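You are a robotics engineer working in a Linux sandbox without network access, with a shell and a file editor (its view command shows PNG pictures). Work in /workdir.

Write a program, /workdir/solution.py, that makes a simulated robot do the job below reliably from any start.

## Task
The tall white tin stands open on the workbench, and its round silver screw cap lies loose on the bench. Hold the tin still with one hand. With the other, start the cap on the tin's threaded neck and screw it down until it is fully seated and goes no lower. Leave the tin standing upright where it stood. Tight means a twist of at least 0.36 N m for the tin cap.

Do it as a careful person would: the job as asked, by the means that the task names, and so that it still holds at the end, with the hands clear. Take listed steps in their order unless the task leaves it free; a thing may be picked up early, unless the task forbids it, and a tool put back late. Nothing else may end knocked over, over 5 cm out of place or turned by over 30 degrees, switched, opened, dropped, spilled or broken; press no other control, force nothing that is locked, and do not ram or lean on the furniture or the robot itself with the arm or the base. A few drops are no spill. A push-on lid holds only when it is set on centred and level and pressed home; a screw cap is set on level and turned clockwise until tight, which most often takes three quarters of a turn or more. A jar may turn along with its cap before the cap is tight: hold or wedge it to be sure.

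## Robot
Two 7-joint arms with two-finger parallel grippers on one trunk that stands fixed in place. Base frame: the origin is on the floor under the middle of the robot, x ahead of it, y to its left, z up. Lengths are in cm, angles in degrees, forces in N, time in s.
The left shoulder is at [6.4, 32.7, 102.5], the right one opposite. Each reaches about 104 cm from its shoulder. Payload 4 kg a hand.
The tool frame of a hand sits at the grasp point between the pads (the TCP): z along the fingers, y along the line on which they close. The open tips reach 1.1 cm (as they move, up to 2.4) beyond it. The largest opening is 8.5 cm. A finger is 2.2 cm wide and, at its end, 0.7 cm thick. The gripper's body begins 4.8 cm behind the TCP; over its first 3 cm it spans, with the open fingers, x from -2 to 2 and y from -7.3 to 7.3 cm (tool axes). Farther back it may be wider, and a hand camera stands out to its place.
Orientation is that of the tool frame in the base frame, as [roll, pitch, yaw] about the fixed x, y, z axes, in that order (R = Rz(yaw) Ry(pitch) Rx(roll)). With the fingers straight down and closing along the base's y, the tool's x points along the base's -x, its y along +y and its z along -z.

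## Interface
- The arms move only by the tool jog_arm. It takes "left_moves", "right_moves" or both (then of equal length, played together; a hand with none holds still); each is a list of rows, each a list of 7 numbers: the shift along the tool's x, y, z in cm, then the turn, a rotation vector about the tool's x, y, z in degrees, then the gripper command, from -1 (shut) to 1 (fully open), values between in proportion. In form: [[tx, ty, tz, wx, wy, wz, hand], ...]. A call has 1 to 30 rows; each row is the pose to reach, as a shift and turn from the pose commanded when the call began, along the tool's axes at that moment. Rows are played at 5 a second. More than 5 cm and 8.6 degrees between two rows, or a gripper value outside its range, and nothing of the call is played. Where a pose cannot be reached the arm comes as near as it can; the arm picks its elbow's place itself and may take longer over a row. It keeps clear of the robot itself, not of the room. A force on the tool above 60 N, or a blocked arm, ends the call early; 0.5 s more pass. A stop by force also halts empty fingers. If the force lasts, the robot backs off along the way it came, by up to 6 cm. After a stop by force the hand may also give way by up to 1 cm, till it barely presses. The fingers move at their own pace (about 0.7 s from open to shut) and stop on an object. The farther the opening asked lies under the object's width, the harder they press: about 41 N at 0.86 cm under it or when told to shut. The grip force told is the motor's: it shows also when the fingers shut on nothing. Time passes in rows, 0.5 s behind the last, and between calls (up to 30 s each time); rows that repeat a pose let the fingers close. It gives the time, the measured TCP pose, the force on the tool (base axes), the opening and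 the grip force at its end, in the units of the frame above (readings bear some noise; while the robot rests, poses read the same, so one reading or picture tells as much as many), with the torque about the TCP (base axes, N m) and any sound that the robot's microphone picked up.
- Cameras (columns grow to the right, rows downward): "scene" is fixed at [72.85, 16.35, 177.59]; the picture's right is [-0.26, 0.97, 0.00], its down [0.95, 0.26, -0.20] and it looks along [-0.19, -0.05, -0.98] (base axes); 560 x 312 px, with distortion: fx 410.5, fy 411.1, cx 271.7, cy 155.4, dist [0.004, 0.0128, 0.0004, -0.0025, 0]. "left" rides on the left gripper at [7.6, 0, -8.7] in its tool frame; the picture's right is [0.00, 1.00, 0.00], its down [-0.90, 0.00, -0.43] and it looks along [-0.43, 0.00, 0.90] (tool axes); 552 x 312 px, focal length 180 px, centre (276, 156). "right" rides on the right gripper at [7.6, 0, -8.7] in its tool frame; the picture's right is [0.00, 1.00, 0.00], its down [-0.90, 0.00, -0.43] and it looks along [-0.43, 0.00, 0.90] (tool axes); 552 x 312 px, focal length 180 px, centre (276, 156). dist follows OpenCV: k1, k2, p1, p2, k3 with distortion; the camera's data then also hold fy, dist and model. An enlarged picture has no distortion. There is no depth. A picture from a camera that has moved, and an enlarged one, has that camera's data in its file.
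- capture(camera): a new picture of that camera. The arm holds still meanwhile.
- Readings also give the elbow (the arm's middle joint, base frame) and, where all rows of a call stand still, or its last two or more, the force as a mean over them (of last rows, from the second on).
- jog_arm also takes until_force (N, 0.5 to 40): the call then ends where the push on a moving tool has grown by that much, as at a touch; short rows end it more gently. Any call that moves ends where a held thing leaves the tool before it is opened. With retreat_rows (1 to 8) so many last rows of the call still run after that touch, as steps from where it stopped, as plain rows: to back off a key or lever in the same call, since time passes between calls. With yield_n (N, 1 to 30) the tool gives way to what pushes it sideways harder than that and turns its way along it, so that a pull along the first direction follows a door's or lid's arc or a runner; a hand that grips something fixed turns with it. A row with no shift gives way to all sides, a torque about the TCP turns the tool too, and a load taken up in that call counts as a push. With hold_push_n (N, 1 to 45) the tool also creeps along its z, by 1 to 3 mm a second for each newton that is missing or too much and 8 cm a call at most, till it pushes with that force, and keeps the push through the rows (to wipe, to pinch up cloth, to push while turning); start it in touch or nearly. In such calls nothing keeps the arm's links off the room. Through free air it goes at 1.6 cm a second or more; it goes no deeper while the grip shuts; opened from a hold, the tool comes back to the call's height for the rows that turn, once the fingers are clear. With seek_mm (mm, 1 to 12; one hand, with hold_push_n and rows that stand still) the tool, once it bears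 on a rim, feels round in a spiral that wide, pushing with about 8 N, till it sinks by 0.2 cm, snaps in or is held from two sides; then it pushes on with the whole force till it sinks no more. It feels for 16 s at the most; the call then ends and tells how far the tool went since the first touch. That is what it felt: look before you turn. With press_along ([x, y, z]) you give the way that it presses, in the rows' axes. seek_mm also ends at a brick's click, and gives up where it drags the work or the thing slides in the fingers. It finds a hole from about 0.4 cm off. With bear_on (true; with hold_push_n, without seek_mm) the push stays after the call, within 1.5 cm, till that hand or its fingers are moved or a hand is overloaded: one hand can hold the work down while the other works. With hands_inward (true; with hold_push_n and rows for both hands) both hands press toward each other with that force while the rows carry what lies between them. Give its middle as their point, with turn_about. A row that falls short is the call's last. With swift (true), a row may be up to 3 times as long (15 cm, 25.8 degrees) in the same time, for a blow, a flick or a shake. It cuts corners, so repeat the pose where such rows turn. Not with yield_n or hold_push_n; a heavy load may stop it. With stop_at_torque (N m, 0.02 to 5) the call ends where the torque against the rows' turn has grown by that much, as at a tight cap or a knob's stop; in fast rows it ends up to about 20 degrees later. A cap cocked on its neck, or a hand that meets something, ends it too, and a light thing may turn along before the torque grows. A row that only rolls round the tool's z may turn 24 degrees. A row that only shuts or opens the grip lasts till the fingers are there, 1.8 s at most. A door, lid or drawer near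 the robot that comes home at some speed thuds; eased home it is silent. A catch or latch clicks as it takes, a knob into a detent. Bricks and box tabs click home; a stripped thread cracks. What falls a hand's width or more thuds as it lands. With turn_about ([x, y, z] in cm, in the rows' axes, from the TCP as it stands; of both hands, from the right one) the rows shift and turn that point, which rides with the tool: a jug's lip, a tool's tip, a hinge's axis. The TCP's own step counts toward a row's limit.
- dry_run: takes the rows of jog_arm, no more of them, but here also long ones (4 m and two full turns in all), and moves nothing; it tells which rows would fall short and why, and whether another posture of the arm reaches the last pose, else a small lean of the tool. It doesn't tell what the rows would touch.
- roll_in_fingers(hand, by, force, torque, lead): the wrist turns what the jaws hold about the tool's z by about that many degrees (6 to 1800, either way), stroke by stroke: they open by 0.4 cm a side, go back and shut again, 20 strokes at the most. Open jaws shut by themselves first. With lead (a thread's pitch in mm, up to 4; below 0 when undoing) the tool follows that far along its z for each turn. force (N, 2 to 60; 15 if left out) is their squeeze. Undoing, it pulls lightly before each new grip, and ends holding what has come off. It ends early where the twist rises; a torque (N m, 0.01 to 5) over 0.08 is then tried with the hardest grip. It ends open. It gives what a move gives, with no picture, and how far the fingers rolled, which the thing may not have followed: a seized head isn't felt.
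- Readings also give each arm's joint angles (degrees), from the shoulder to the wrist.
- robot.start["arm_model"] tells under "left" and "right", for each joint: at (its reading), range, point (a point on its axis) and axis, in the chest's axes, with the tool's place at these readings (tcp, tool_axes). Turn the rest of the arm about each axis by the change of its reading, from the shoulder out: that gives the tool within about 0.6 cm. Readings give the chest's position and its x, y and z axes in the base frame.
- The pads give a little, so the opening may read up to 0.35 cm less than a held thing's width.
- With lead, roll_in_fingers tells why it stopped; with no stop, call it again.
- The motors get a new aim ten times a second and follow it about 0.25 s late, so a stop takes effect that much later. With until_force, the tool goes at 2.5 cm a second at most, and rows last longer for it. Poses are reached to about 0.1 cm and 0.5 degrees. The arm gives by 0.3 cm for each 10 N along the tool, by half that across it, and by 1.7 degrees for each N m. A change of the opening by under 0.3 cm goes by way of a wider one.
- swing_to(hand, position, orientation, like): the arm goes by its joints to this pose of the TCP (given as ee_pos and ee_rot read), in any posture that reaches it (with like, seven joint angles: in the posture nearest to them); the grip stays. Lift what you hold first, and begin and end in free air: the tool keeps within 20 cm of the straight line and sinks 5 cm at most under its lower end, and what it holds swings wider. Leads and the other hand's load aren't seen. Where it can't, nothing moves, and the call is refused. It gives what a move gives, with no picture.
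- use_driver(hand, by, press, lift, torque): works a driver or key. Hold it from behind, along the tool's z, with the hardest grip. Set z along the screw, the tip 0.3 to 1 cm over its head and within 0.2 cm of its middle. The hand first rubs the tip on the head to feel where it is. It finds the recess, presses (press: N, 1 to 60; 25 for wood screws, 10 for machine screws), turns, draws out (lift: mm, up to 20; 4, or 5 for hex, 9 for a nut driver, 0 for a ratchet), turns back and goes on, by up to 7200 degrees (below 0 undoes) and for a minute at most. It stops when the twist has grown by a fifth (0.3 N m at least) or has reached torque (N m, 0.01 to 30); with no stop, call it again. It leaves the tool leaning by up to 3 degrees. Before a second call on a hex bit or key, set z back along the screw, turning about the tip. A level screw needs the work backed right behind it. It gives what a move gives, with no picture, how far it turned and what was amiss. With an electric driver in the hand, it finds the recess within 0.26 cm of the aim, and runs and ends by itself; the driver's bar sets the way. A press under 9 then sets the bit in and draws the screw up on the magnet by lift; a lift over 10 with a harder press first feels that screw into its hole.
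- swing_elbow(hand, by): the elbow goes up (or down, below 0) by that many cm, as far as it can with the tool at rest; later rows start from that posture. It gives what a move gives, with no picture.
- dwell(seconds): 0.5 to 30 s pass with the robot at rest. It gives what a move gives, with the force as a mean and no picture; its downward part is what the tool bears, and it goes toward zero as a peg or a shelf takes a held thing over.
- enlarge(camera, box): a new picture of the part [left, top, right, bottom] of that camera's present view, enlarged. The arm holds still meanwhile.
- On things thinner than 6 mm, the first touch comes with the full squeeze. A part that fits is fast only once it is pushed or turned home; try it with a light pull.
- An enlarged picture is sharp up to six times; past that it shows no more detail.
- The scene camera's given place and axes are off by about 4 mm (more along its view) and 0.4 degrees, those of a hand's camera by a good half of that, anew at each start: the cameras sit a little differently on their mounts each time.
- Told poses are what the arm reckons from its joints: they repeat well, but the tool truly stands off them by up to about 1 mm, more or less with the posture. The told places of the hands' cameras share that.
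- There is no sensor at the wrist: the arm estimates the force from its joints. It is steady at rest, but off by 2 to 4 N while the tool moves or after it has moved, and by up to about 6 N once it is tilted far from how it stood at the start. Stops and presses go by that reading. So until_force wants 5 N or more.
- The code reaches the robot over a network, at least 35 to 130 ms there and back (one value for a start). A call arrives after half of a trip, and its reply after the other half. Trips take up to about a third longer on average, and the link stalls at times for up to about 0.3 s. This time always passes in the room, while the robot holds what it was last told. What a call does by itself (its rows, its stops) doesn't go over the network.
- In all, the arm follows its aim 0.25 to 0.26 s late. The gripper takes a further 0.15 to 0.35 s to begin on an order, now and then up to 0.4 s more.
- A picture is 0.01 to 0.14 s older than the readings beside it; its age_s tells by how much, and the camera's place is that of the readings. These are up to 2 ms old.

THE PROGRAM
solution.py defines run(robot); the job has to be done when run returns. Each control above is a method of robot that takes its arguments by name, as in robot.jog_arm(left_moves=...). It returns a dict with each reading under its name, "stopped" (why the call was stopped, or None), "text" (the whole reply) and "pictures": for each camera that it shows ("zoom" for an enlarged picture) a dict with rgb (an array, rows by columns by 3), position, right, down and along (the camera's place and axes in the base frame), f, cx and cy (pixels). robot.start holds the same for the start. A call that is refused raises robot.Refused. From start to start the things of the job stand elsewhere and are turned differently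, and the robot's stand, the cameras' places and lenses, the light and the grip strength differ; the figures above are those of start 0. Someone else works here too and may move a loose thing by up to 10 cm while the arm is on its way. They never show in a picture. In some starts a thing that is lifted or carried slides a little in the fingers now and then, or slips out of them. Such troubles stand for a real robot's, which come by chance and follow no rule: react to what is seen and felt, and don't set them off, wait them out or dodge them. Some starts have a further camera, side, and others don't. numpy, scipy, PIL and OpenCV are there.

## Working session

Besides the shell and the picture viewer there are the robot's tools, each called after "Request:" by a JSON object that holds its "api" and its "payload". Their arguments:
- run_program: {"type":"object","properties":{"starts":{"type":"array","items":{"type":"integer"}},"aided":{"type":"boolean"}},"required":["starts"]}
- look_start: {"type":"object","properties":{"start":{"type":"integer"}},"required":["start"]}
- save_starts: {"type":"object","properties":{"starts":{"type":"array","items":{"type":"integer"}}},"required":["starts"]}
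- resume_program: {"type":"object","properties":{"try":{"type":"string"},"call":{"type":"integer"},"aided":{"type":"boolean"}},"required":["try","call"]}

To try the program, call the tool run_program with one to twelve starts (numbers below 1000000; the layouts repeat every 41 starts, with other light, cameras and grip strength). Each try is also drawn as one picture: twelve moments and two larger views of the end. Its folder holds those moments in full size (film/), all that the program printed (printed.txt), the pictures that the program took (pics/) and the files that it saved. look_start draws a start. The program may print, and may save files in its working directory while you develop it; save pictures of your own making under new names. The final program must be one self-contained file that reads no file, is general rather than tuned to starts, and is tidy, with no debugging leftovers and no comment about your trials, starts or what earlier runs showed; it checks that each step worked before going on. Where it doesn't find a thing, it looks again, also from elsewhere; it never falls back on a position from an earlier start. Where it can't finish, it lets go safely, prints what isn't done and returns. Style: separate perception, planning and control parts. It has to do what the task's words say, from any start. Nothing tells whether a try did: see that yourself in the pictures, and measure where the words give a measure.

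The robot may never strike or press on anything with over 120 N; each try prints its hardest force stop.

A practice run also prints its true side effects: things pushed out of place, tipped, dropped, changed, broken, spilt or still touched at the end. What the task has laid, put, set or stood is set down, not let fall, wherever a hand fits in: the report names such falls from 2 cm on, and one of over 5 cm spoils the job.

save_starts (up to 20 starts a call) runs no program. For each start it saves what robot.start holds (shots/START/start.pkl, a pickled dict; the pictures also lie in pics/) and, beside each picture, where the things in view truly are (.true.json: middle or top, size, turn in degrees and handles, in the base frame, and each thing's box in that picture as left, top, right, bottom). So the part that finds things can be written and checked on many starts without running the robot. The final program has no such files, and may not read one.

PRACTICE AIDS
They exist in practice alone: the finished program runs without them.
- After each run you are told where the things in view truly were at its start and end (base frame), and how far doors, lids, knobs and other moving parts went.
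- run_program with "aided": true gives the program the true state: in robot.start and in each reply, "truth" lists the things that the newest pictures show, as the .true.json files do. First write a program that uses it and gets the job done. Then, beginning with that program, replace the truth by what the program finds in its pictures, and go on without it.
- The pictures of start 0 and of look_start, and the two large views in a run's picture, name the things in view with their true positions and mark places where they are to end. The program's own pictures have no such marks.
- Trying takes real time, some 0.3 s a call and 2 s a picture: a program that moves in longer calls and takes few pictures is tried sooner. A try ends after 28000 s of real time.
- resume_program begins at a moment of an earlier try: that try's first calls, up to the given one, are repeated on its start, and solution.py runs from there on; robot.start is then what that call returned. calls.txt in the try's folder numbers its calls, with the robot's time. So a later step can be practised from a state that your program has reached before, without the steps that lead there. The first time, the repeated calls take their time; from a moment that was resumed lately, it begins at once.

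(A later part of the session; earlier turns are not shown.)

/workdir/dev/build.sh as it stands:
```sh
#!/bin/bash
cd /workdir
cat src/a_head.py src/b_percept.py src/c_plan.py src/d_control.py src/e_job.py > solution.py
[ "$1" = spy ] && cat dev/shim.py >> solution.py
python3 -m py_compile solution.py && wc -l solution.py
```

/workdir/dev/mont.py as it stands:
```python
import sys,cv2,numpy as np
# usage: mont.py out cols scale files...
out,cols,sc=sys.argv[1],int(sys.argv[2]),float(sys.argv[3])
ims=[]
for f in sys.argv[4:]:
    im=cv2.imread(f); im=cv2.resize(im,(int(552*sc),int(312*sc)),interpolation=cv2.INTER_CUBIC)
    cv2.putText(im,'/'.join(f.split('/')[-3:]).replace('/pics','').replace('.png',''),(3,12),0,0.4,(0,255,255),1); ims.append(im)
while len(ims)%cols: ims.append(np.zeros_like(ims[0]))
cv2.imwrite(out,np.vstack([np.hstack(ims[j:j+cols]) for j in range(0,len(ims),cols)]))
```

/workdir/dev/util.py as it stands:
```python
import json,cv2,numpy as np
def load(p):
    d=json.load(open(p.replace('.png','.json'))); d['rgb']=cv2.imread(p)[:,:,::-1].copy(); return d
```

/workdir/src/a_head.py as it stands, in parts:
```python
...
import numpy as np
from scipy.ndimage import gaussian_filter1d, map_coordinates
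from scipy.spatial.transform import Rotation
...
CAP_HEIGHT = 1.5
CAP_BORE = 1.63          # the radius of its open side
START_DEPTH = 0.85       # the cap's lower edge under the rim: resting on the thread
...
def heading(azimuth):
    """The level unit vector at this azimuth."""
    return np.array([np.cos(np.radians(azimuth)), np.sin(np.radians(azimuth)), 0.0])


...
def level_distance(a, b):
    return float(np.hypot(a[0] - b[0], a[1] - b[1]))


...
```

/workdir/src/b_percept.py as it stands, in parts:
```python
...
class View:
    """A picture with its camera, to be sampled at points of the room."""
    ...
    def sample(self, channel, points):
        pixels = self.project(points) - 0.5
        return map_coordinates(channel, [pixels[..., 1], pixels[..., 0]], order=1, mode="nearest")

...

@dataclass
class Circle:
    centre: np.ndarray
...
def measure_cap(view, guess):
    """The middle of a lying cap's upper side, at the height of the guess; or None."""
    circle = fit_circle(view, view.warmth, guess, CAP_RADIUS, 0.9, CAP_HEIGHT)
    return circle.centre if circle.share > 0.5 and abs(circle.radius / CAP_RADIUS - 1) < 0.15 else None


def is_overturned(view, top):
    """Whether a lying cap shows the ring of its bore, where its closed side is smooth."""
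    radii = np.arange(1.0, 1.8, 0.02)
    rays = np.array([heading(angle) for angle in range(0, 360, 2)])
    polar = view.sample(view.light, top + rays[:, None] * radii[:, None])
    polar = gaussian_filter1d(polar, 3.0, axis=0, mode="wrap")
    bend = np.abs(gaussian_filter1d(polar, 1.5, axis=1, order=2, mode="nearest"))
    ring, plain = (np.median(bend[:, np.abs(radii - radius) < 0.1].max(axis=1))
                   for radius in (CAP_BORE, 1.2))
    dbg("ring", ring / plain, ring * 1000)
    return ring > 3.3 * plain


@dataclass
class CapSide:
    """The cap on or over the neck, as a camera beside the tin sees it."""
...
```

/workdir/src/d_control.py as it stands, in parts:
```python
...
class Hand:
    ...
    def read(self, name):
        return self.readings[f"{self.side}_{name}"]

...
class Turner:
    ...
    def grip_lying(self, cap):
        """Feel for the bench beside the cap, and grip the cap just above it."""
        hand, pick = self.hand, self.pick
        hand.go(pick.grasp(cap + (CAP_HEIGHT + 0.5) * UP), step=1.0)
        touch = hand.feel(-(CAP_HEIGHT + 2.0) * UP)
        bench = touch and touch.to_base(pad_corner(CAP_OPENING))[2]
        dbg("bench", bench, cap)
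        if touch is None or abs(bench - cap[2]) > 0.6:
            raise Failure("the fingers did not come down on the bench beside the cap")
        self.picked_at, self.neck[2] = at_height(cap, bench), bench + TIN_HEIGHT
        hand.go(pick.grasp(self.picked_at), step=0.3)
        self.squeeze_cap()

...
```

```bash
cd /workdir && for s in 6 5 10; do echo == $s; sed 's/CapSide(toward=array([^)]*), //' runs/015_start$s/dbg.txt; done
```

```text
== 6
4 survey [67.43  2.1  94.11] [78.4  -9.9  77.91]
9 tin [67.41  2.08 94.3 ] 0.881
11 tin [67.39  2.09 94.3 ] 0.866
13 tin [67.38  2.13 94.25] 0.783
17 tin [67.36  2.11 94.25] 0.720
18 side offset=-0.731, height=-1.3, tilt=-3.0, score=0.811)
29 bias [67.48  2.47  0.15  0.27] [-0.01 -0.   -0.01  0.01  0.02 -0.01]
30 side offset=-0.731, height=-1.287, tilt=-4.875, score=0.774)
34 hover [78.4  -9.9  78.05] [78.47 -8.93 78.05]
34 ring 2.367 2.371
37 bench 77.938 [78.41 -9.23 78.05]
42 side offset=0.187, height=1.012, tilt=3.75, score=2.104)
44 side offset=0.037, height=0.8, tilt=0.75, score=2.258)
46 touch 0.845 0.845
50 side offset=0.037, height=-0.862, tilt=0.0, score=2.579)
57 twist [-0.03  0.19] [0.   0.02]
62 twist [-0.1   0.45] [0.01 0.1 ]
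62 stroke 1 -0.091
69 twist [0.15 0.51] [0.01 0.01]
74 twist [-0.02  0.43] [0.04 0.08]
74 stroke 2 0.122
81 twist [0.51 1.09] [0.07 0.11]
86 twist [0.08 0.52] [0.03 0.18]
86 stroke 3 0.5
93 twist [0.51 0.93] [0.02 0.04]
98 twist [0.05 0.52] [0.02 0.02]
98 stroke 4 0.434
101 side offset=0.0, height=-1.187, tilt=0.0, score=2.312)
110 tin [67.49  1.98 94.21] 0.851
== 5
4 survey [ 49.43 -36.16  93.93] [ 48.9  -52.42  77.73]
9 tin [ 49.48 -35.95  94.28] 0.871
11 tin [ 49.51 -35.95  94.16] 0.826
13 tin [ 49.5  -35.89  94.23] 0.805
17 tin [ 49.51 -35.82  94.2 ] 0.679
18 side offset=-0.243, height=-1.075, tilt=-5.625, score=1.085)
29 bias [ 49.48 -36.     0.04   0.1 ] [ 0.01  0.    0.01 -0.   -0.01  0.  ]
30 side offset=-0.262, height=-1.075, tilt=-5.625, score=1.139)
34 hover [ 48.9  -52.42  78.03] [ 49.02 -51.95  78.03]
34 ring 2.148 4.563
37 bench 77.914 [ 48.94 -52.02  78.03]
46 side offset=-0.224, height=-1.075, tilt=-5.625, score=1.098)
55 hover [ 58.68 -46.1   78.03] [ 58.7  -45.76  78.03]
55 ring 3.320 3.960
60 hover [ 58.66 -45.86  78.03] [ 58.68 -45.69  78.03]
60 ring 0.933 1.215
63 bench 77.938 [ 58.66 -45.8   78.03]
92 hover [ 48.88 -52.13  78.03] [ 49.01 -51.7   78.03]
92 ring 14.697 80.984
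97 hover [ 48.93 -51.77  78.03] [ 48.94 -51.65  78.03]
97 ring 18.359 28.688
100 bench 77.936 [ 48.97 -51.75  78.03]
129 hover [ 49.78 -52.85  78.03] [ 49.91 -52.44  78.03]
129 ring 2.364 4.400
132 bench 77.943 [ 49.83 -52.51  78.03]
137 side offset=0.093, height=0.787, tilt=0.375, score=1.897)
139 touch 0.891 0.891
143 side offset=0.018, height=-0.85, tilt=0.0, score=2.236)
150 twist [ 0.1  -0.35] [0.02 0.06]
155 twist [ 0.03 -0.2 ] [0.   0.02]
155 stroke 1 -0.038
162 twist [ 0.03 -0.09] [0.05 0.05]
167 twist [ 0.08 -0.06] [0.02 0.02]
167 stroke 2 -0.042
174 twist [0.62 0.1 ] [0.02 0.03]
179 twist [ 0.15 -0.52] [0.01 0.02]
179 stroke 3 0.541
186 twist [0.86 0.36] [0.01 0.03]
191 twist [ 0.08 -0.34] [0.01 0.03]
191 stroke 4 0.743
196 side offset=0.075, height=-1.200, tilt=2.625, score=2.036)
205 tin [ 49.53 -36.01  94.22] 0.856
== 10
4 survey [78.59  5.51 92.67] [89.81 -6.36 76.47]
8 tin [78.15  5.94 94.39] 0.896
10 tin [78.13  5.94 94.37] 0.841
12 tin [78.1   6.   94.42] 0.784
16 tin [78.07  5.99 94.37] 0.723
17 side offset=-0.412, height=-1.137, tilt=-3.375, score=0.879)
29 bias [78.16  6.15 -0.02 -0.07] [-0.   -0.   -0.    0.    0.01 -0.  ]
30 side offset=-0.431, height=-1.137, tilt=-3.75, score=0.886)
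34 hover [89.81 -6.36 78.22] [89.13 -5.66 78.22]
37 hover [89.13 -5.59 78.22] [89.13 -5.65 78.22]
37 ring 2.065 2.609
40 bench 77.938 [89.13 -5.58 78.22]
45 side offset=0.037, height=0.85, tilt=-0.375, score=2.104)
47 touch 0.872 0.862
51 side offset=0.037, height=-0.837, tilt=0.375, score=2.317)
58 twist [0.11 0.46] [0.08 0.04]
63 twist [0.06 0.42] [0.03 0.02]
63 stroke 1 0.048
70 twist [-0.01  0.5 ] [0.06 0.05]
75 twist [-0.16  0.57] [0.03 0.03]
75 stroke 2 0.038
82 twist [0.12 0.42] [0.09 0.01]
87 twist [0.09 0.33] [0.04 0.01]
87 stroke 3 0.063
94 twist [0.55 0.8 ] [0.16 0.08]
99 twist [0.07 0.5 ] [0.05 0.02]
99 stroke 4 0.391
106 twist [0.54 1.17] [0.11 0.04]
111 twist [0.02 0.62] [0.04 0.01]
111 stroke 5 0.533
114 side offset=0.037, height=-1.162, tilt=0.0, score=2.255)
123 tin [78.15  5.92 94.39] 0.871
```

View /workdir/runs/015_start5/film.png

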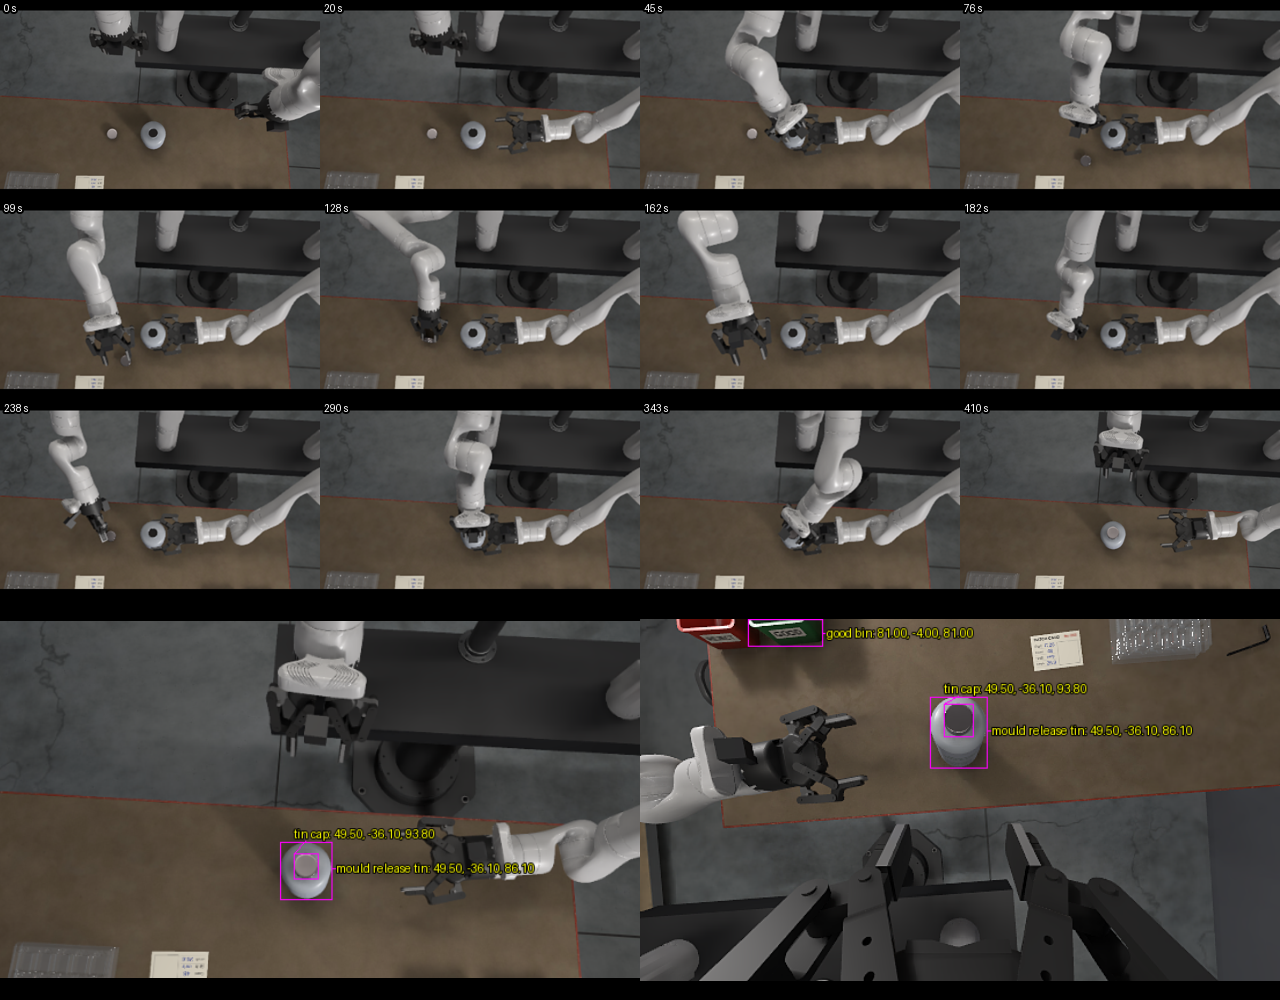

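```bash
cd /workdir && grep -n "enlarge {'camera': 'right'" runs/015_start5/spy.txt | cut -c1-220; grep -n "'right'" runs/015_start5/calls.txt | head -3; ls runs/015_start5/pics/*zoom.png | tr '\n' ' '; cat /tmp/ring.py
```

```text
23:23 enlarge {'camera': 'right', 'box': [220, 157, 333, 221]}        [('mould', [49.5, -36.0, 86.1], -89.0, 0), ('tin c', [49.0, -52.0, 78.7], -90.0, 0)] ['4.87 times; it has an f, cx and cy of its own']
26:26 enlarge {'camera': 'right', 'box': [219, 156, 333, 220]}        [('mould', [49.5, -36.0, 86.1], -89.0, 0), ('tin c', [49.0, -52.0, 78.7], -90.0, 0)] ['4.84 times; it has an f, cx and cy of its own']
29:29 enlarge {'camera': 'right', 'box': [220, 157, 333, 221]}        [('mould', [49.5, -36.0, 86.1], -89.0, 0), ('tin c', [49.0, -52.0, 78.7], -90.0, 0)] ['4.87 times; it has an f, cx and cy of its own']
34:34 enlarge {'camera': 'right', 'box': [207, 150, 339, 225]}        [('mould', [49.5, -36.0, 86.1], -89.0, 0), ('tin c', [49.0, -52.0, 78.7], -90.0, 0)] ['4.16 times; it has an f, cx and cy of its own']
55:55 enlarge {'camera': 'right', 'box': [207, 149, 339, 223]}        [('mould', [49.5, -36.0, 86.1], -89.0, 0), ('tin c', [58.7, -45.8, 78.7], 99.0, 0)] ['4.18 times; it has an f, cx and cy of its own']
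60:60 enlarge {'camera': 'right', 'box': [207, 166, 340, 242]}        [('mould', [49.5, -36.0, 86.1], -89.0, 0), ('tin c', [58.7, -45.8, 78.7], 99.0, 0)] ['4.10 times; it has an f, cx and cy of its own']
92:92 enlarge {'camera': 'right', 'box': [205, 150, 337, 224]}        [('mould', [49.5, -36.0, 86.1], -89.0, 0), ('tin c', [49.0, -51.8, 78.7], -104.0, 180)] ['4.18 times; it has an f, cx and cy of its own']
97:97 enlarge {'camera': 'right', 'box': [208, 168, 343, 244]}        [('mould', [49.5, -36.0, 86.1], -89.0, 0), ('tin c', [49.0, -51.8, 78.7], -104.0, 180)] ['4.09 times; it has an f, cx and cy of its own']
129:129 enlarge {'camera': 'right', 'box': [204, 152, 336, 226]}        [('mould', [49.5, -36.1, 86.1], -88.0, 0), ('tin c', [49.9, -52.5, 78.7], 133.0, 0)] ['4.18 times; it has an f, cx and cy of its own']
runs/015_start5/pics/002_zoom.png runs/015_start5/pics/004_zoom.png runs/015_start5/pics/021_zoom.png runs/015_start5/pics/028_zoom.png runs/015_start5/pics/032_zoom.png runs/015_start5/pics/035_zoom.png runs/015_start5/pics/036_zoom.png runs/015_start5/pics/041_zoom.png runs/015_start5/pics/056_zoom.png runs/015_start5/pics/058_zoom.png runs/015_start5/pics/066_zoom.png runs/015_start5/pics/072_zoom.png runs/015_start5/pics/105_zoom.png runs/015_start5/pics/113_zoom.png runs/015_start5/pics/118_zoom.png runs/015_start5/pics/148_zoom.png runs/015_start5/pics/155_zoom.png runs/015_start5/pics/164_zoom.png runs/015_start5/pics/171_zoom.png runs/015_start5/pics/229_zoom.png import sys,json,glob,re
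sys.path.insert(0,'/workdir/dev')
exec(open('/workdir/src/a_head.py').read()+open('/workdir/src/b_percept.py').read())
from util import load
def stat(v,top):
    radii=np.arange(1.0,1.8,0.02)
    rays=np.array([heading(a) for a in range(0,360,2)])
    prof=v.sample(v.light,top+rays[:,None]*radii[:,None])
    prof=gaussian_filter1d(prof,3.0,axis=0,mode='wrap')
    curve=np.abs(gaussian_filter1d(prof,1.5,axis=1,order=2,mode='nearest'))
    band=(radii>1.53)&(radii<1.73); inner=(radii>1.1)&(radii<1.3)
    return round(float(np.median(curve[:,band].max(1))/np.median(curve[:,inner].max(1))),2),round(float(np.median(curve[:,band].max(1)))*1000,1)
for run in glob.glob('runs/011_*'):
    txt=open(run+'/printed.txt').read(); cap=np.array([float(x) for x in re.findall(r'cap low \[(.*?)\]',txt)[0].split()]); cap[2]=79.5
    for p in sorted(glob.glob(run+'/pics/*_zoom.png')):
        v=View(load(p))
        if level_distance(v.position,cap)<6 and 94<v.position[2]<102:
            top=measure_cap(v,cap); print(p[5:],top is not None and stat(v,top))
for n in ('064','068','071'):
    v=View(load(f'runs/012_start6/pics/{n}_zoom.png')); top=measure_cap(v,np.array([75.8,-11.5,79.5])); print('down',top,top is not None and stat(v,top))
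```

```bash
cd /workdir && P=runs/015_start5/pics; python3 dev/mont.py /tmp/m.png 3 0.8 $P/041_zoom.png $P/066_zoom.png $P/072_zoom.png $P/105_zoom.png $P/113_zoom.png $P/148_zoom.png runs/012_start6/pics/064_zoom.png runs/012_start6/pics/068_zoom.png $P/058_zoom.png
```

```text
(no output)
```

View /tmp/m.png

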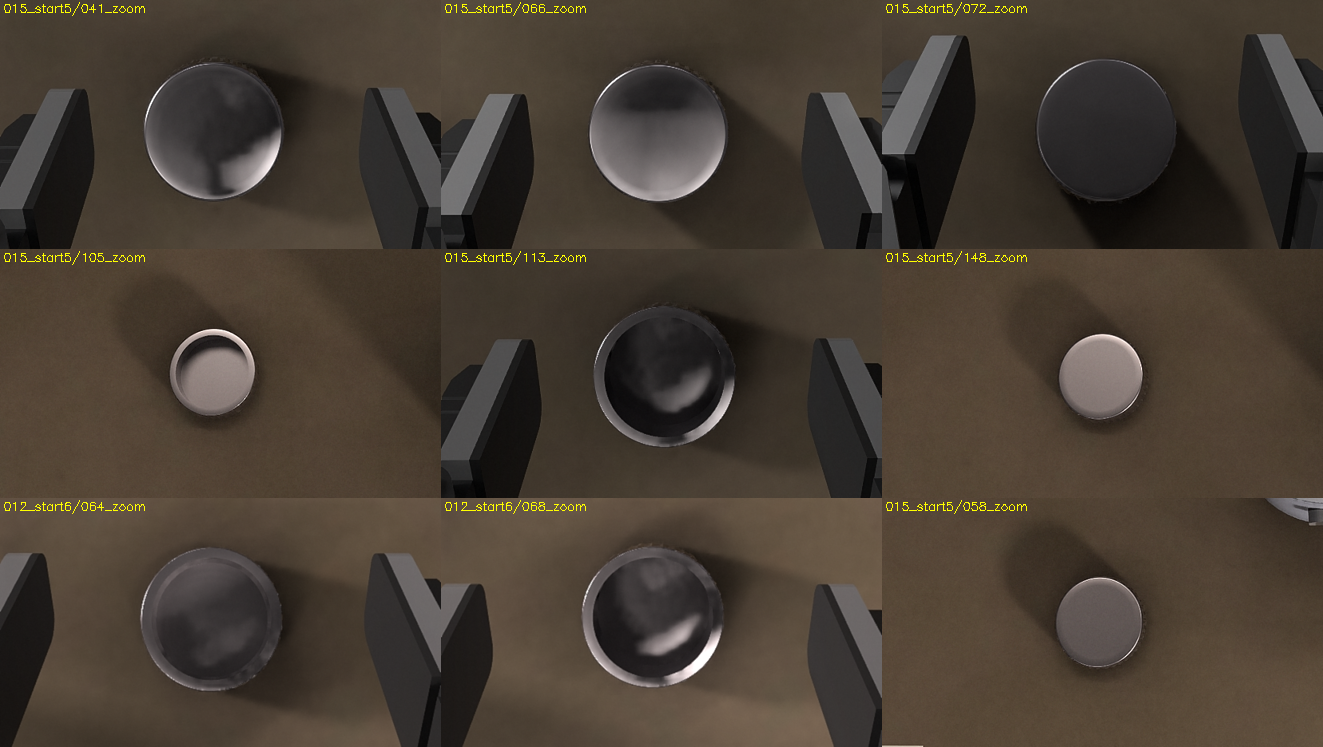

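```bash
cd /workdir && cat > /tmp/ring2.py <<'EOF'
import sys,json,glob,re
sys.path.insert(0,'/workdir/dev')
def dbg(*a): pass
exec(open('/workdir/src/a_head.py').read()+open('/workdir/src/b_percept.py').read())
from util import load
np.set_printoptions(precision=0,suppress=True,linewidth=220)
S=[]
for run in sorted(glob.glob('runs/011_*')):
    txt=open(run+'/printed.txt').read(); cap=np.array([float(x) for x in re.findall(r'cap low \[(.*?)\]',txt)[0].split()]); cap[2]=79.5
    for p in sorted(glob.glob(run+'/pics/*_zoom.png')):
        v=View(load(p))
        if level_distance(v.position,cap)<6 and 94<v.position[2]<102: S.append((p,cap,0))
for n in ('064','068','071'): S.append((f'runs/012_start6/pics/{n}_zoom.png',np.array([75.8,-11.5,79.5]),1))
P='runs/015_start5/pics/%s_zoom.png'
S+=[(P%'041',[49,-52,79.5],0),(P%'066',[58.7,-45.8,79.5],0),(P%'072',[58.7,-45.8,79.5],0),(P%'113',[49,-51.7,79.5],1),(P%'118',[49,-51.7,79.5],1),(P%'155',[49.9,-52.5,79.5],0)]
for p,cap,down in S:
    v=View(load(p)); top=measure_cap(v,np.array(cap))
    if top is None: print(p,None); continue
    radii=np.arange(1.0,1.9,0.02)
    rays=np.array([heading(a) for a in range(0,360,2)])
    prof=v.sample(v.light,top+rays[:,None]*radii[:,None])
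    prof=gaussian_filter1d(prof,3.0,axis=0,mode='wrap')
    slope=gaussian_filter1d(prof,1.0,axis=1,order=1,mode='nearest')
    from scipy.ndimage import median_filter
    sharp=np.abs(slope-median_filter(slope,(1,13),mode='nearest'))
    ring,plain=(np.median(sharp[:,np.abs(radii-r)<0.1].max(axis=1)) for r in (1.63,1.25))
    print(p[5:-9].ljust(22),down,'%.1f %.1f'%(ring/plain,ring*1000),np.median(sharp,axis=0)[10:]*1000)
EOF
python3 /tmp/ring2.py
```

```text
011_start1/pics/040    0 1.2 6.5 [2. 2. 2. 2. 2. 1. 2. 3. 2. 1. 1. 2. 3. 3. 2. 2. 2. 2. 2. 3. 2. 1. 1. 2. 2. 2. 2. 1. 0. 1. 2. 2. 3. 4. 0.]
011_start10/pics/040   0 1.7 3.3 [0. 1. 1. 1. 1. 1. 1. 1. 1. 1. 1. 0. 0. 0. 1. 0. 1. 1. 1. 0. 0. 1. 2. 3. 2. 1. 1. 0. 0. 0. 0. 2. 3. 2. 0.]
011_start11/pics/039   0 1.4 6.2 [1. 1. 2. 2. 2. 2. 1. 2. 2. 2. 2. 1. 1. 1. 1. 1. 1. 2. 2. 2. 1. 2. 4. 4. 4. 3. 1. 0. 1. 2. 3. 6. 5. 4. 0.]
011_start12/pics/039   0 1.2 4.0 [1. 1. 1. 1. 1. 1. 1. 1. 1. 0. 1. 1. 1. 1. 1. 1. 1. 1. 2. 1. 1. 2. 2. 1. 1. 1. 0. 0. 2. 0. 2. 4. 4. 3. 0.]
011_start2/pics/040    0 1.3 4.3 [1. 1. 1. 1. 1. 1. 1. 1. 1. 1. 1. 1. 1. 1. 1. 1. 1. 1. 1. 0. 1. 2. 2. 1. 1. 1. 0. 0. 0. 0. 0. 0. 3. 6. 0.]
011_start3/pics/040    0 0.9 4.8 [2. 2. 2. 2. 1. 1. 2. 2. 2. 2. 1. 2. 2. 2. 2. 2. 2. 1. 2. 2. 2. 1. 1. 3. 3. 3. 2. 1. 0. 0. 1. 1. 3. 2. 0.]
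011_start4/pics/042    0 1.4 4.0 [1. 1. 1. 1. 1. 2. 2. 1. 1. 1. 1. 1. 1. 1. 1. 1. 1. 0. 0. 0. 0. 0. 1. 2. 3. 3. 3. 1. 0. 0. 1. 1. 3. 4. 0.]
011_start5/pics/040    0 3.6 8.9 [ 0.  0.  0.  0.  0.  0.  0.  1.  1.  0.  0.  0.  0.  0.  1.  1.  2.  3.  3.  2.  1.  5.  7.  5.  3.  0.  0.  3.  6.  8. 11.  8.  3.  3.  0.]
011_start6/pics/040    0 2.7 3.9 [1. 0. 1. 1. 0. 0. 0. 0. 0. 0. 0. 0. 0. 0. 0. 0. 1. 1. 1. 1. 0. 1. 2. 1. 2. 2. 0. 0. 0. 0. 0. 3. 5. 5. 0.]
011_start7/pics/041    0 1.2 5.4 [2. 3. 2. 1. 1. 1. 1. 1. 1. 1. 1. 2. 1. 1. 2. 2. 1. 1. 1. 2. 1. 3. 4. 3. 1. 0. 0. 0. 0. 0. 1. 2. 4. 4. 0.]
011_start8/pics/039    0 1.0 5.5 [2. 2. 2. 2. 2. 1. 1. 2. 2. 2. 2. 1. 3. 3. 1. 2. 2. 2. 1. 2. 2. 2. 2. 3. 2. 2. 1. 0. 0. 0. 0. 3. 6. 6. 0.]
011_start9/pics/039    0 0.8 3.9 [2. 2. 2. 2. 2. 1. 2. 2. 2. 1. 2. 2. 2. 2. 1. 1. 1. 1. 1. 1. 1. 2. 2. 2. 1. 1. 2. 3. 3. 3. 2. 2. 2. 1. 0.]
012_start6/pics/064    1 10.0 46.2 [ 2.  2.  1.  2.  3.  3.  2.  1.  1.  1.  1.  1.  1.  1.  1.  1.  5.  8. 20. 12.  4.  6.  6.  9. 21. 28. 19.  2.  5.  5.  2.  2.  2.  2.  0.]
012_start6/pics/068    1 44.0 211.2 [  0.   0.   0.   0.   0.   1.   1.   1.   1.   1.   1.   0.   1.   2.   2.   2.   2.   1.   1.   3.   2.   4.  61. 163. 211. 153.  56.   8.  11.   8.   1.   4.   6.   4.   0.]
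012_start6/pics/071    1 36.4 64.7 [ 0.  0.  0.  1.  0.  0.  0.  0.  0.  1.  0.  0.  0.  1.  1.  2.  3.  3.  3.  3.  0.  0.  0. 23. 46. 61. 46. 21.  2.  0.  0.  1.  3.  2.  0.]
015_start5/pics/041    0 3.6 8.5 [ 1.  1.  1.  0.  0.  0.  0.  0.  0.  1.  1.  0.  0.  0.  1.  1.  2.  3.  3.  2.  0.  3.  6.  7.  4.  1.  0.  2.  3.  6.  9. 12.  6.  2.  0.]
015_start5/pics/066    0 3.7 5.9 [0. 0. 0. 1. 1. 0. 0. 0. 0. 0. 0. 0. 0. 0. 0. 0. 1. 1. 1. 0. 0. 2. 5. 5. 3. 2. 1. 2. 1. 1. 1. 2. 0. 0. 0.]
015_start5/pics/072    0 0.7 1.7 [1. 1. 1. 1. 1. 1. 1. 1. 1. 1. 1. 1. 1. 1. 1. 1. 0. 0. 1. 0. 0. 1. 0. 0. 0. 0. 0. 0. 1. 1. 1. 1. 0. 4. 0.]
015_start5/pics/113    1 43.9 275.6 [  1.   2.   1.   0.   0.   2.   1.   1.   1.   1.   2.   1.   1.   1.   2.   3.   2.   2.   3.   4.   5.   8.  21. 125. 250. 190.  81.  17.  13.   9.   2.   5.   7.   6.   0.]
015_start5/pics/118    1 32.4 91.8 [ 1.  1.  1.  1.  1.  1.  1.  1.  2.  2.  1.  2.  2.  2.  1.  1.  1.  2.  3.  3.  3.  3.  5. 28. 58. 67. 53. 18.  5.  3.  0.  1.  2.  2.  0.]
015_start5/pics/155    0 4.3 8.4 [ 1.  0.  1.  1.  1.  1.  1.  1.  1.  0.  1.  1.  1.  0.  1.  2.  3.  3.  3.  1.  1.  3.  5.  5.  3.  0.  0.  1.  4.  6.  9. 11.  5.  1.  0.]
```

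```bash
cd /workdir && python3 - <<'EOF'
p='/workdir/src/b_percept.py'; s=open(p).read()
a=s.index('def is_overturned'); b=s.index('@dataclass\nclass CapSide')
s=s[:a]+'''def is_overturned(view, top):
    """Whether a lying cap shows the sharp edge of its bore, where its closed side is smooth."""
    radii = np.arange(1.0, 1.9, 0.02)
    rays = np.array([heading(angle) for angle in range(0, 360, 2)])
    polar = view.sample(view.light, top + rays[:, None] * radii[:, None])
    polar = gaussian_filter1d(polar, 3.0, axis=0, mode="wrap")
    slope = gaussian_filter1d(polar, 1.0, axis=1, order=1, mode="nearest")
    sharp = np.abs(slope - median_filter(slope, (1, 13), mode="nearest"))
    ring, plain = (np.median(sharp[:, np.abs(radii - radius) < 0.07].max(axis=1))
                   for radius in (CAP_BORE, 1.25))
    dbg("ring", ring * 1000, plain * 1000)
    return ring - plain > 0.016


'''+s[b:]
open(p,'w').write(s)
p='/workdir/src/a_head.py'; s=open(p).read()
s=s.replace("import gaussian_filter1d, map_coordinates","import gaussian_filter1d, map_coordinates, median_filter").replace("CAP_BORE = 1.63 ","CAP_BORE = 1.7  ")
open(p,'w').write(s)
s=open('/tmp/ring2.py').read()
s=s[:s.index('    radii=')].replace("def dbg(*a): pass","def dbg(*a): print(np.round(a[1:]),end=' ')")+"    print(down,is_overturned(v,top))\n"
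exec(s)
EOF
grep -v "dwell\|enlarge\|capture" runs/015_start6/spy.txt | sed -n 18,60p | cut -c1-300
```

```text
[5. 5.] 0 False
[4. 2.] 0 False
[6. 4.] 0 False
[4. 3.] 0 False
[4. 3.] 0 False
[4. 5.] 0 False
[4. 3.] 0 False
[10.  2.] 0 False
[4. 1.] 0 False
[5. 4.] 0 False
[5. 5.] 0 False
[5. 4.] 0 False
[29.  5.] 1 True
[211.   3.] 1 True
[65.  2.] 1 True
[10.  2.] 0 False
[7. 2.] 0 False
[2. 2.] 0 False
[276.   4.] 1 True
[92.  2.] 1 True
[8. 2.] 0 False
39 jog_arm {} right 73.4 [77.77, -9.47, 80.6] [-179.8, -40.0, 17.8] 4.0 [18.1, 54.0, 0.2, 82.7, -3.5, 3.3, 3.3] [-0.2, 0.0, -0.8] [('mould', [67.5, 2.5, 86.1], -46.0, 0), ('tin c', [78.5, -9.2, 78.8], -45.0, 1)] []
40 jog_arm {} right 79.4 [66.97, 2.05, 99.8] [-179.5, -39.7, 38.0] 4.0 [19.2, 33.6, -11.8, 83.7, -2.8, 24.3, 13.6] [0.3, 0.3, -1.7] [('mould', [67.5, 2.5, 86.1], -46.0, 0), ('tin c', [67.5, 2.4, 98.1], -23.0, 1)] []
41 jog_arm {} right 81.2 [67.01, 2.04, 97.64] [-179.8, -40.1, 38.2] 3.96 [19.1, 35.0, -11.9, 86.0, -2.7, 20.2, 14.0] [0.6, 0.8, -1.1] [('mould', [67.5, 2.5, 86.1], -46.0, 0), ('tin c', [67.4, 2.4, 96.0], -22.0, 4)] []
43 jog_arm {} right 83.2 [67.01, 2.08, 97.4] [180.0, -43.5, 38.3] 3.96 [17.3, 34.8, -13.9, 90.0, -3.2, 13.4, 15.4] [0.5, 0.9, -0.9] [('mould', [67.5, 2.5, 86.1], -46.0, 0), ('tin c', [67.5, 2.5, 95.8], -22.0, 1)] []
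45 jog_arm {'until_force': 6.0} right 87.6 [67.0, 2.05, 95.72] [180.0, -43.5, 38.3] 3.96 [17.2, 36.1, -14.1, 91.3, -3.0, 10.7, 15.6] [-0.1, 0.0, 1.6] [('mould', [67.5, 2.5, 86.1], -46.0, 0), ('tin c', [67.5, 2.5, 94.1], -22.0, 0)] ["stopped in row 16 (right hand): the force on the tool changed by as
47 jog_arm {} right 90.5 [67.0, 2.06, 95.73] [-179.9, -43.5, 38.3] 5.8 [17.2, 36.1, -14.2, 91.3, -3.0, 10.7, 15.6] [-0.1, 0.6, 0.1] [('mould', [67.5, 2.5, 86.1], -46.0, 0), ('tin c', [67.5, 2.5, 94.1], -22.0, 0)] []
49 jog_arm {} right 93.6 [66.99, 2.07, 99.58] [-179.9, -43.5, 38.3] 5.8 [17.4, 33.1, -13.9, 88.4, -3.2, 16.5, 14.9] [0.6, 0.1, -0.3] [('mould', [67.5, 2.5, 86.1], -46.0, 0), ('tin c', [67.5, 2.5, 94.1], -22.0, 0)] []
51 jog_arm {} right 98.4 [67.36, 1.82, 95.95] [-180.0, -40.1, 79.6] 5.8 [-4.7, 54.4, -45.5, 64.2, 1.6, 49.1, 60.1] [-0.1, -0.1, -0.7] [('mould', [67.5, 2.5, 86.1], -46.0, 0), ('tin c', [67.5, 2.5, 94.1], -22.0, 0)] []
52 jog_arm {} right 100.2 [67.36, 1.82, 95.97] [-179.9, -40.1, 79.5] 3.96 [-4.7, 54.4, -45.5, 64.1, 1.6, 49.2, 60.1] [0.6, -0.2, -0.2] [('mould', [67.5, 2.5, 86.1], -46.0, 0), ('tin c', [67.5, 2.5, 94.1], -22.0, 0)] []
53 jog_arm {} right 106.2 [66.87, 2.53, 95.71] [-179.8, -40.2, -10.3] 3.96 [66.2, 48.4, 45.7, 74.9, -4.1, 38.4, -48.1] [1.5, -0.3, -0.4] [('mould', [67.5, 2.5, 86.1], -46.0, 0), ('tin c', [67.5, 2.5, 94.0], -112.0, 0)] []
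58 jog_arm {} right 112.3 [66.86, 2.55, 95.71] [-179.8, -40.2, -10.3] 5.84 [66.2, 48.4, 45.7, 74.8, -4.1, 38.4, -48.0] [0.5, 1.1, -0.8] [('mould', [67.5, 2.5, 86.1], -46.0, 0), ('tin c', [67.5, 2.5, 94.0], -112.0, 0)] []
63 jog_arm {} right 122.7 [67.37, 1.81, 95.8] [-180.0, -40.2, 79.7] 5.84 [-4.9, 54.5, -45.7, 64.4, 1.7, 48.7, 60.2] [1.5, 0.2, 1.5] [('mould', [67.5, 2.5, 86.1], -46.0, 0), ('tin c', [67.5, 2.5, 94.0], -112.0, 0)] []
64 jog_arm {} right 124.5 [67.37, 1.81, 95.81] [179.9, -40.2, 79.7] 4.0 [-4.9, 54.5, -45.7, 64.4, 1.7, 48.8, 60.2] [1.4, -0.1, 1.3] [('mould', [67.5, 2.5, 86.1], -46.0, 0), ('tin c', [67.5, 2.5, 94.0], -112.0, 0)] []
65 jog_arm {} right 130.5 [66.85, 2.53, 95.54] [179.8, -40.0, -10.2] 4.0 [66.2, 48.7, 45.8, 74.4, -4.2, 39.0, -48.1] [-1.2, -1.7, -0.2] [('mould', [67.5, 2.5, 86.1], -47.0, 0), ('tin c', [67.5, 2.5, 93.9], 158.0, 0)] []
70 jog_arm {} right 136.8 [66.85, 2.57, 95.62] [-179.9, -39.9, -10.3] 5.8 [66.1, 48.5, 45.6, 74.5, -4.3, 38.8, -48.0] [-0.8, 0.8, -1.4] [('mould', [67.5, 2.5, 86.1], -47.0, 0), ('tin c', [67.5, 2.5, 93.9], 158.0, 0)] []
75 jog_arm {} right 147.2 [67.39, 1.82, 95.73] [-179.9, -39.8, 79.8] 5.8 [-4.6, 54.6, -45.5, 63.9, 2.0, 49.4, 60.0] [-0.3, 0.2, -0.2] [('mould', [67.5, 2.5, 86.1], -47.0, 0), ('tin c', [67.5, 2.5, 93.9], 158.0, 0)] []
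76 jog_arm {} right 149.0 [67.38, 1.82, 95.74] [-179.9, -39.8, 79.8] 3.96 [-4.6, 54.6, -45.6, 63.9, 2.0, 49.4, 60.0] [0.0, 0.4, -0.4] [('mould', [67.5, 2.5, 86.1], -47.0, 0), ('tin c', [67.5, 2.5, 93.9], 158.0, 0)] []
77 jog_arm {} right 155.0 [66.84, 2.54, 95.48] [180.0, -40.1, -9.5] 3.96 [65.8, 48.1, 44.8, 75.3, -3.4, 37.6, -47.8] [-1.8, -0.8, -1.1] [('mould', [67.5, 2.5, 86.1], -52.0, 0), ('tin c', [67.5, 2.5, 93.8], 69.0, 0)] []
82 jog_arm {} right 161.3 [66.86, 2.58, 95.49] [-180.0, -39.9, -10.3] 5.88 [65.9, 48.5, 45.1, 74.5, -3.6, 38.8, -48.5] [-1.3, -0.3, -0.8] [('mould', [67.5, 2.5, 86.1], -52.0, 0), ('tin c', [67.5, 2.5, 93.8], 71.0, 0)] []
87 jog_arm {} right 170.1 [67.06, 1.95, 95.66] [-180.0, -40.1, 50.0] 5.88 [6.2, 40.5, -27.4, 84.1, -0.6, 22.2, 28.6] [-1.9, 1.1, -1.1] [('mould', [67.5, 2.5, 86.1], -52.0, 0), ('tin c', [67.5, 2.5, 93.8], 71.0, 0)] []
88 jog_arm {} right 171.9 [67.07, 1.96, 95.66] [180.0, -40.0, 50.0] 3.96 [6.2, 40.5, -27.4, 84.0, -0.6, 22.3, 28.6] [-2.4, 1.0, -1.7] [('mould', [67.5, 2.5, 86.1], -52.0, 0), ('tin c', [67.5, 2.5, 93.8], 71.0, 0)] []
89 jog_arm {} right 174.9 [67.03, 2.27, 95.53] [-179.8, -40.5, 20.6] 4.0 [42.6, 36.1, 14.9, 88.4, -1.7, 16.7, -11.6] [0.8, 0.9, 0.7] [('mould', [67.4, 2.4, 86.1], -53.0, 0), ('tin c', [67.4, 2.4, 93.8], 61.0, 0)] []
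94 jog_arm {} right 181.1 [66.9, 2.23, 95.48] [-179.8, -40.1, 19.7] 5.8 [43.7, 36.2, 16.1, 88.2, -1.7, 17.3, -12.8] [-1.6, 0.6, -0.7] [('mould', [67.5, 2.5, 86.1], -52.0, 0), ('tin c', [67.5, 2.5, 93.8], 62.0, 0)] []
100 jog_arm {} right 188.5 [66.92, 2.26, 99.37] [-179.8, -40.2, 19.8] 5.8 [43.9, 33.5, 16.4, 85.1, -1.2, 23.1, -12.5] [0.0, 0.5, -0.9] [('mould', [67.5, 2.5, 86.1], -52.0, 0), ('tin c', [67.5, 2.5, 93.8], 62.0, 0)] []
102 jog_arm {} right 190.6 [66.92, 2.26, 99.37] [-179.8, -40.2, 19.7] 5.8 [43.9, 33.5, 16.4, 85.1, -1.2, 23.1, -12.5] [-0.2, 0.9, -0.4] [('mould', [67.5, 2.5, 86.1], -52.0, 0), ('tin c', [67.5, 2.5, 93.8], 62.0, 0)] []
103 jog_arm {} right 193.0 [66.89, 2.27, 112.1] [-179.8, -40.1, 19.8] 5.8 [44.6, 28.1, 18.6, 69.9, -2.2, 43.6, -10.3] [-1.1, 0.4, -0.5] [('mould', [67.5, 2.5, 86.1], -52.0, 0), ('tin c', [67.5, 2.5, 93.8], 62.0, 0)] []
104 swing_to {'hand': 'right'} right 195.0 [54.72, -5.17, 112.14] [179.9, -40.1, 29.8] 5.8 [29.5, 8.0, -0.1, 97.3, -0.1, 34.6, 0.3] [0.9, 1.4, -1.2] [('mould', [67.5, 2.5, 86.1], -52.0, 0), ('tin c', [67.5, 2.5, 93.8], 62.0, 0)] []
106 jog_arm {} left 197.7 [67.65, 2.27, 87.49] [169.2, -90.0, -41.3] 8.52 [-1.0, 68.9, -13.1, 104.3, 48.9, -76.2, 2.6] [1.7, 4.3, -0.1] [('mould', [67.5, 2.5, 86.1], -52.0, 0), ('tin c', [67.5, 2.5, 93.8], 62.0, 0)] []
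108 jog_arm {} left 202.8 [65.53, 5.01, 87.51] [-13.4, -90.0, 141.3] 8.52 [-3.9, 68.4, -12.0, 108.9, 51.5, -79.5, 4.6] [1.3, 3.2, 1.3] [('mould', [67.5, 2.5, 86.1], -52.0, 0), ('tin c', [67.5, 2.5, 93.8], 62.0, 0)] []
109 jog_arm {} left 205.1 [56.84, 15.33, 90.45] [39.1, -89.9, 89.2] 8.52 [-16.2, 63.7, -5.4, 126.1, 65.0, -89.8, 10.7] [0.3, 3.4, -0.4] [('mould', [67.5, 2.5, 86.1], -52.0, 0), ('tin c', [67.5, 2.5, 93.8], 62.0, 0)] []
```

```bash
cd /workdir && cat > dev/sum.py <<'EOF'
import sys,re,glob,os
for run in sorted(glob.glob(f'/workdir/runs/{sys.argv[1]}_start*'),key=lambda r:int(r.split('start')[1])):
    d=open(run+'/dbg.txt').read(); spy=open(run+'/spy.txt').read()
    f=lambda pat:' '.join(re.findall(pat,d))
    tins=re.findall(r"\('mould', \[(.*?)\], (\S+), (\d+)\)",spy); caps=re.findall(r"\('tin c', \[(.*?)\], (\S+), (\d+)\)",spy)
    print(run.split('/')[-1],'| tin',f(r'tin \[.*\] (\d\.\d\d)'),'| ring',re.findall(r'ring (\d+)\.\d+ (\d+)',d),'| touch',f(r'(?:touch|seek) (\S{1,5})'),'| tw',f(r'stroke \d+ (-?\d\.\d\d?)'),'| grip',f(r'force (\S+)'))
    print('    side',' '.join('(%.2f %.2f %.0f s%.2f)'%tuple(map(float,m)) for m in re.findall(r'offset=(\S+), height=(\S+), tilt=(\S+), score=(\S+)\)',d)),'| heard',re.findall(r"heard: ([^']*)",spy), '| tin',tins and (tins[0][:2],tins[-1][:2],max(int(t[2]) for t in tins)),'cap0',caps[:1])
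EOF
sed -i 's/^        if not self.has_cap:\n            raise Failure("the fingers did not get the cap")//' src/d_control.py
python3 - <<'EOF'
p='/workdir/src/d_control.py'; s=open(p).read()
s=s.replace('''        dbg("bench", bench, cap)
''','''        dbg("bench", bench, cap, "force", self.holder.hand.read("grip_force"))
''')
open(p,'w').write(s)
EOF
bash dev/build.sh spy
```

```text
1313 solution.py
```

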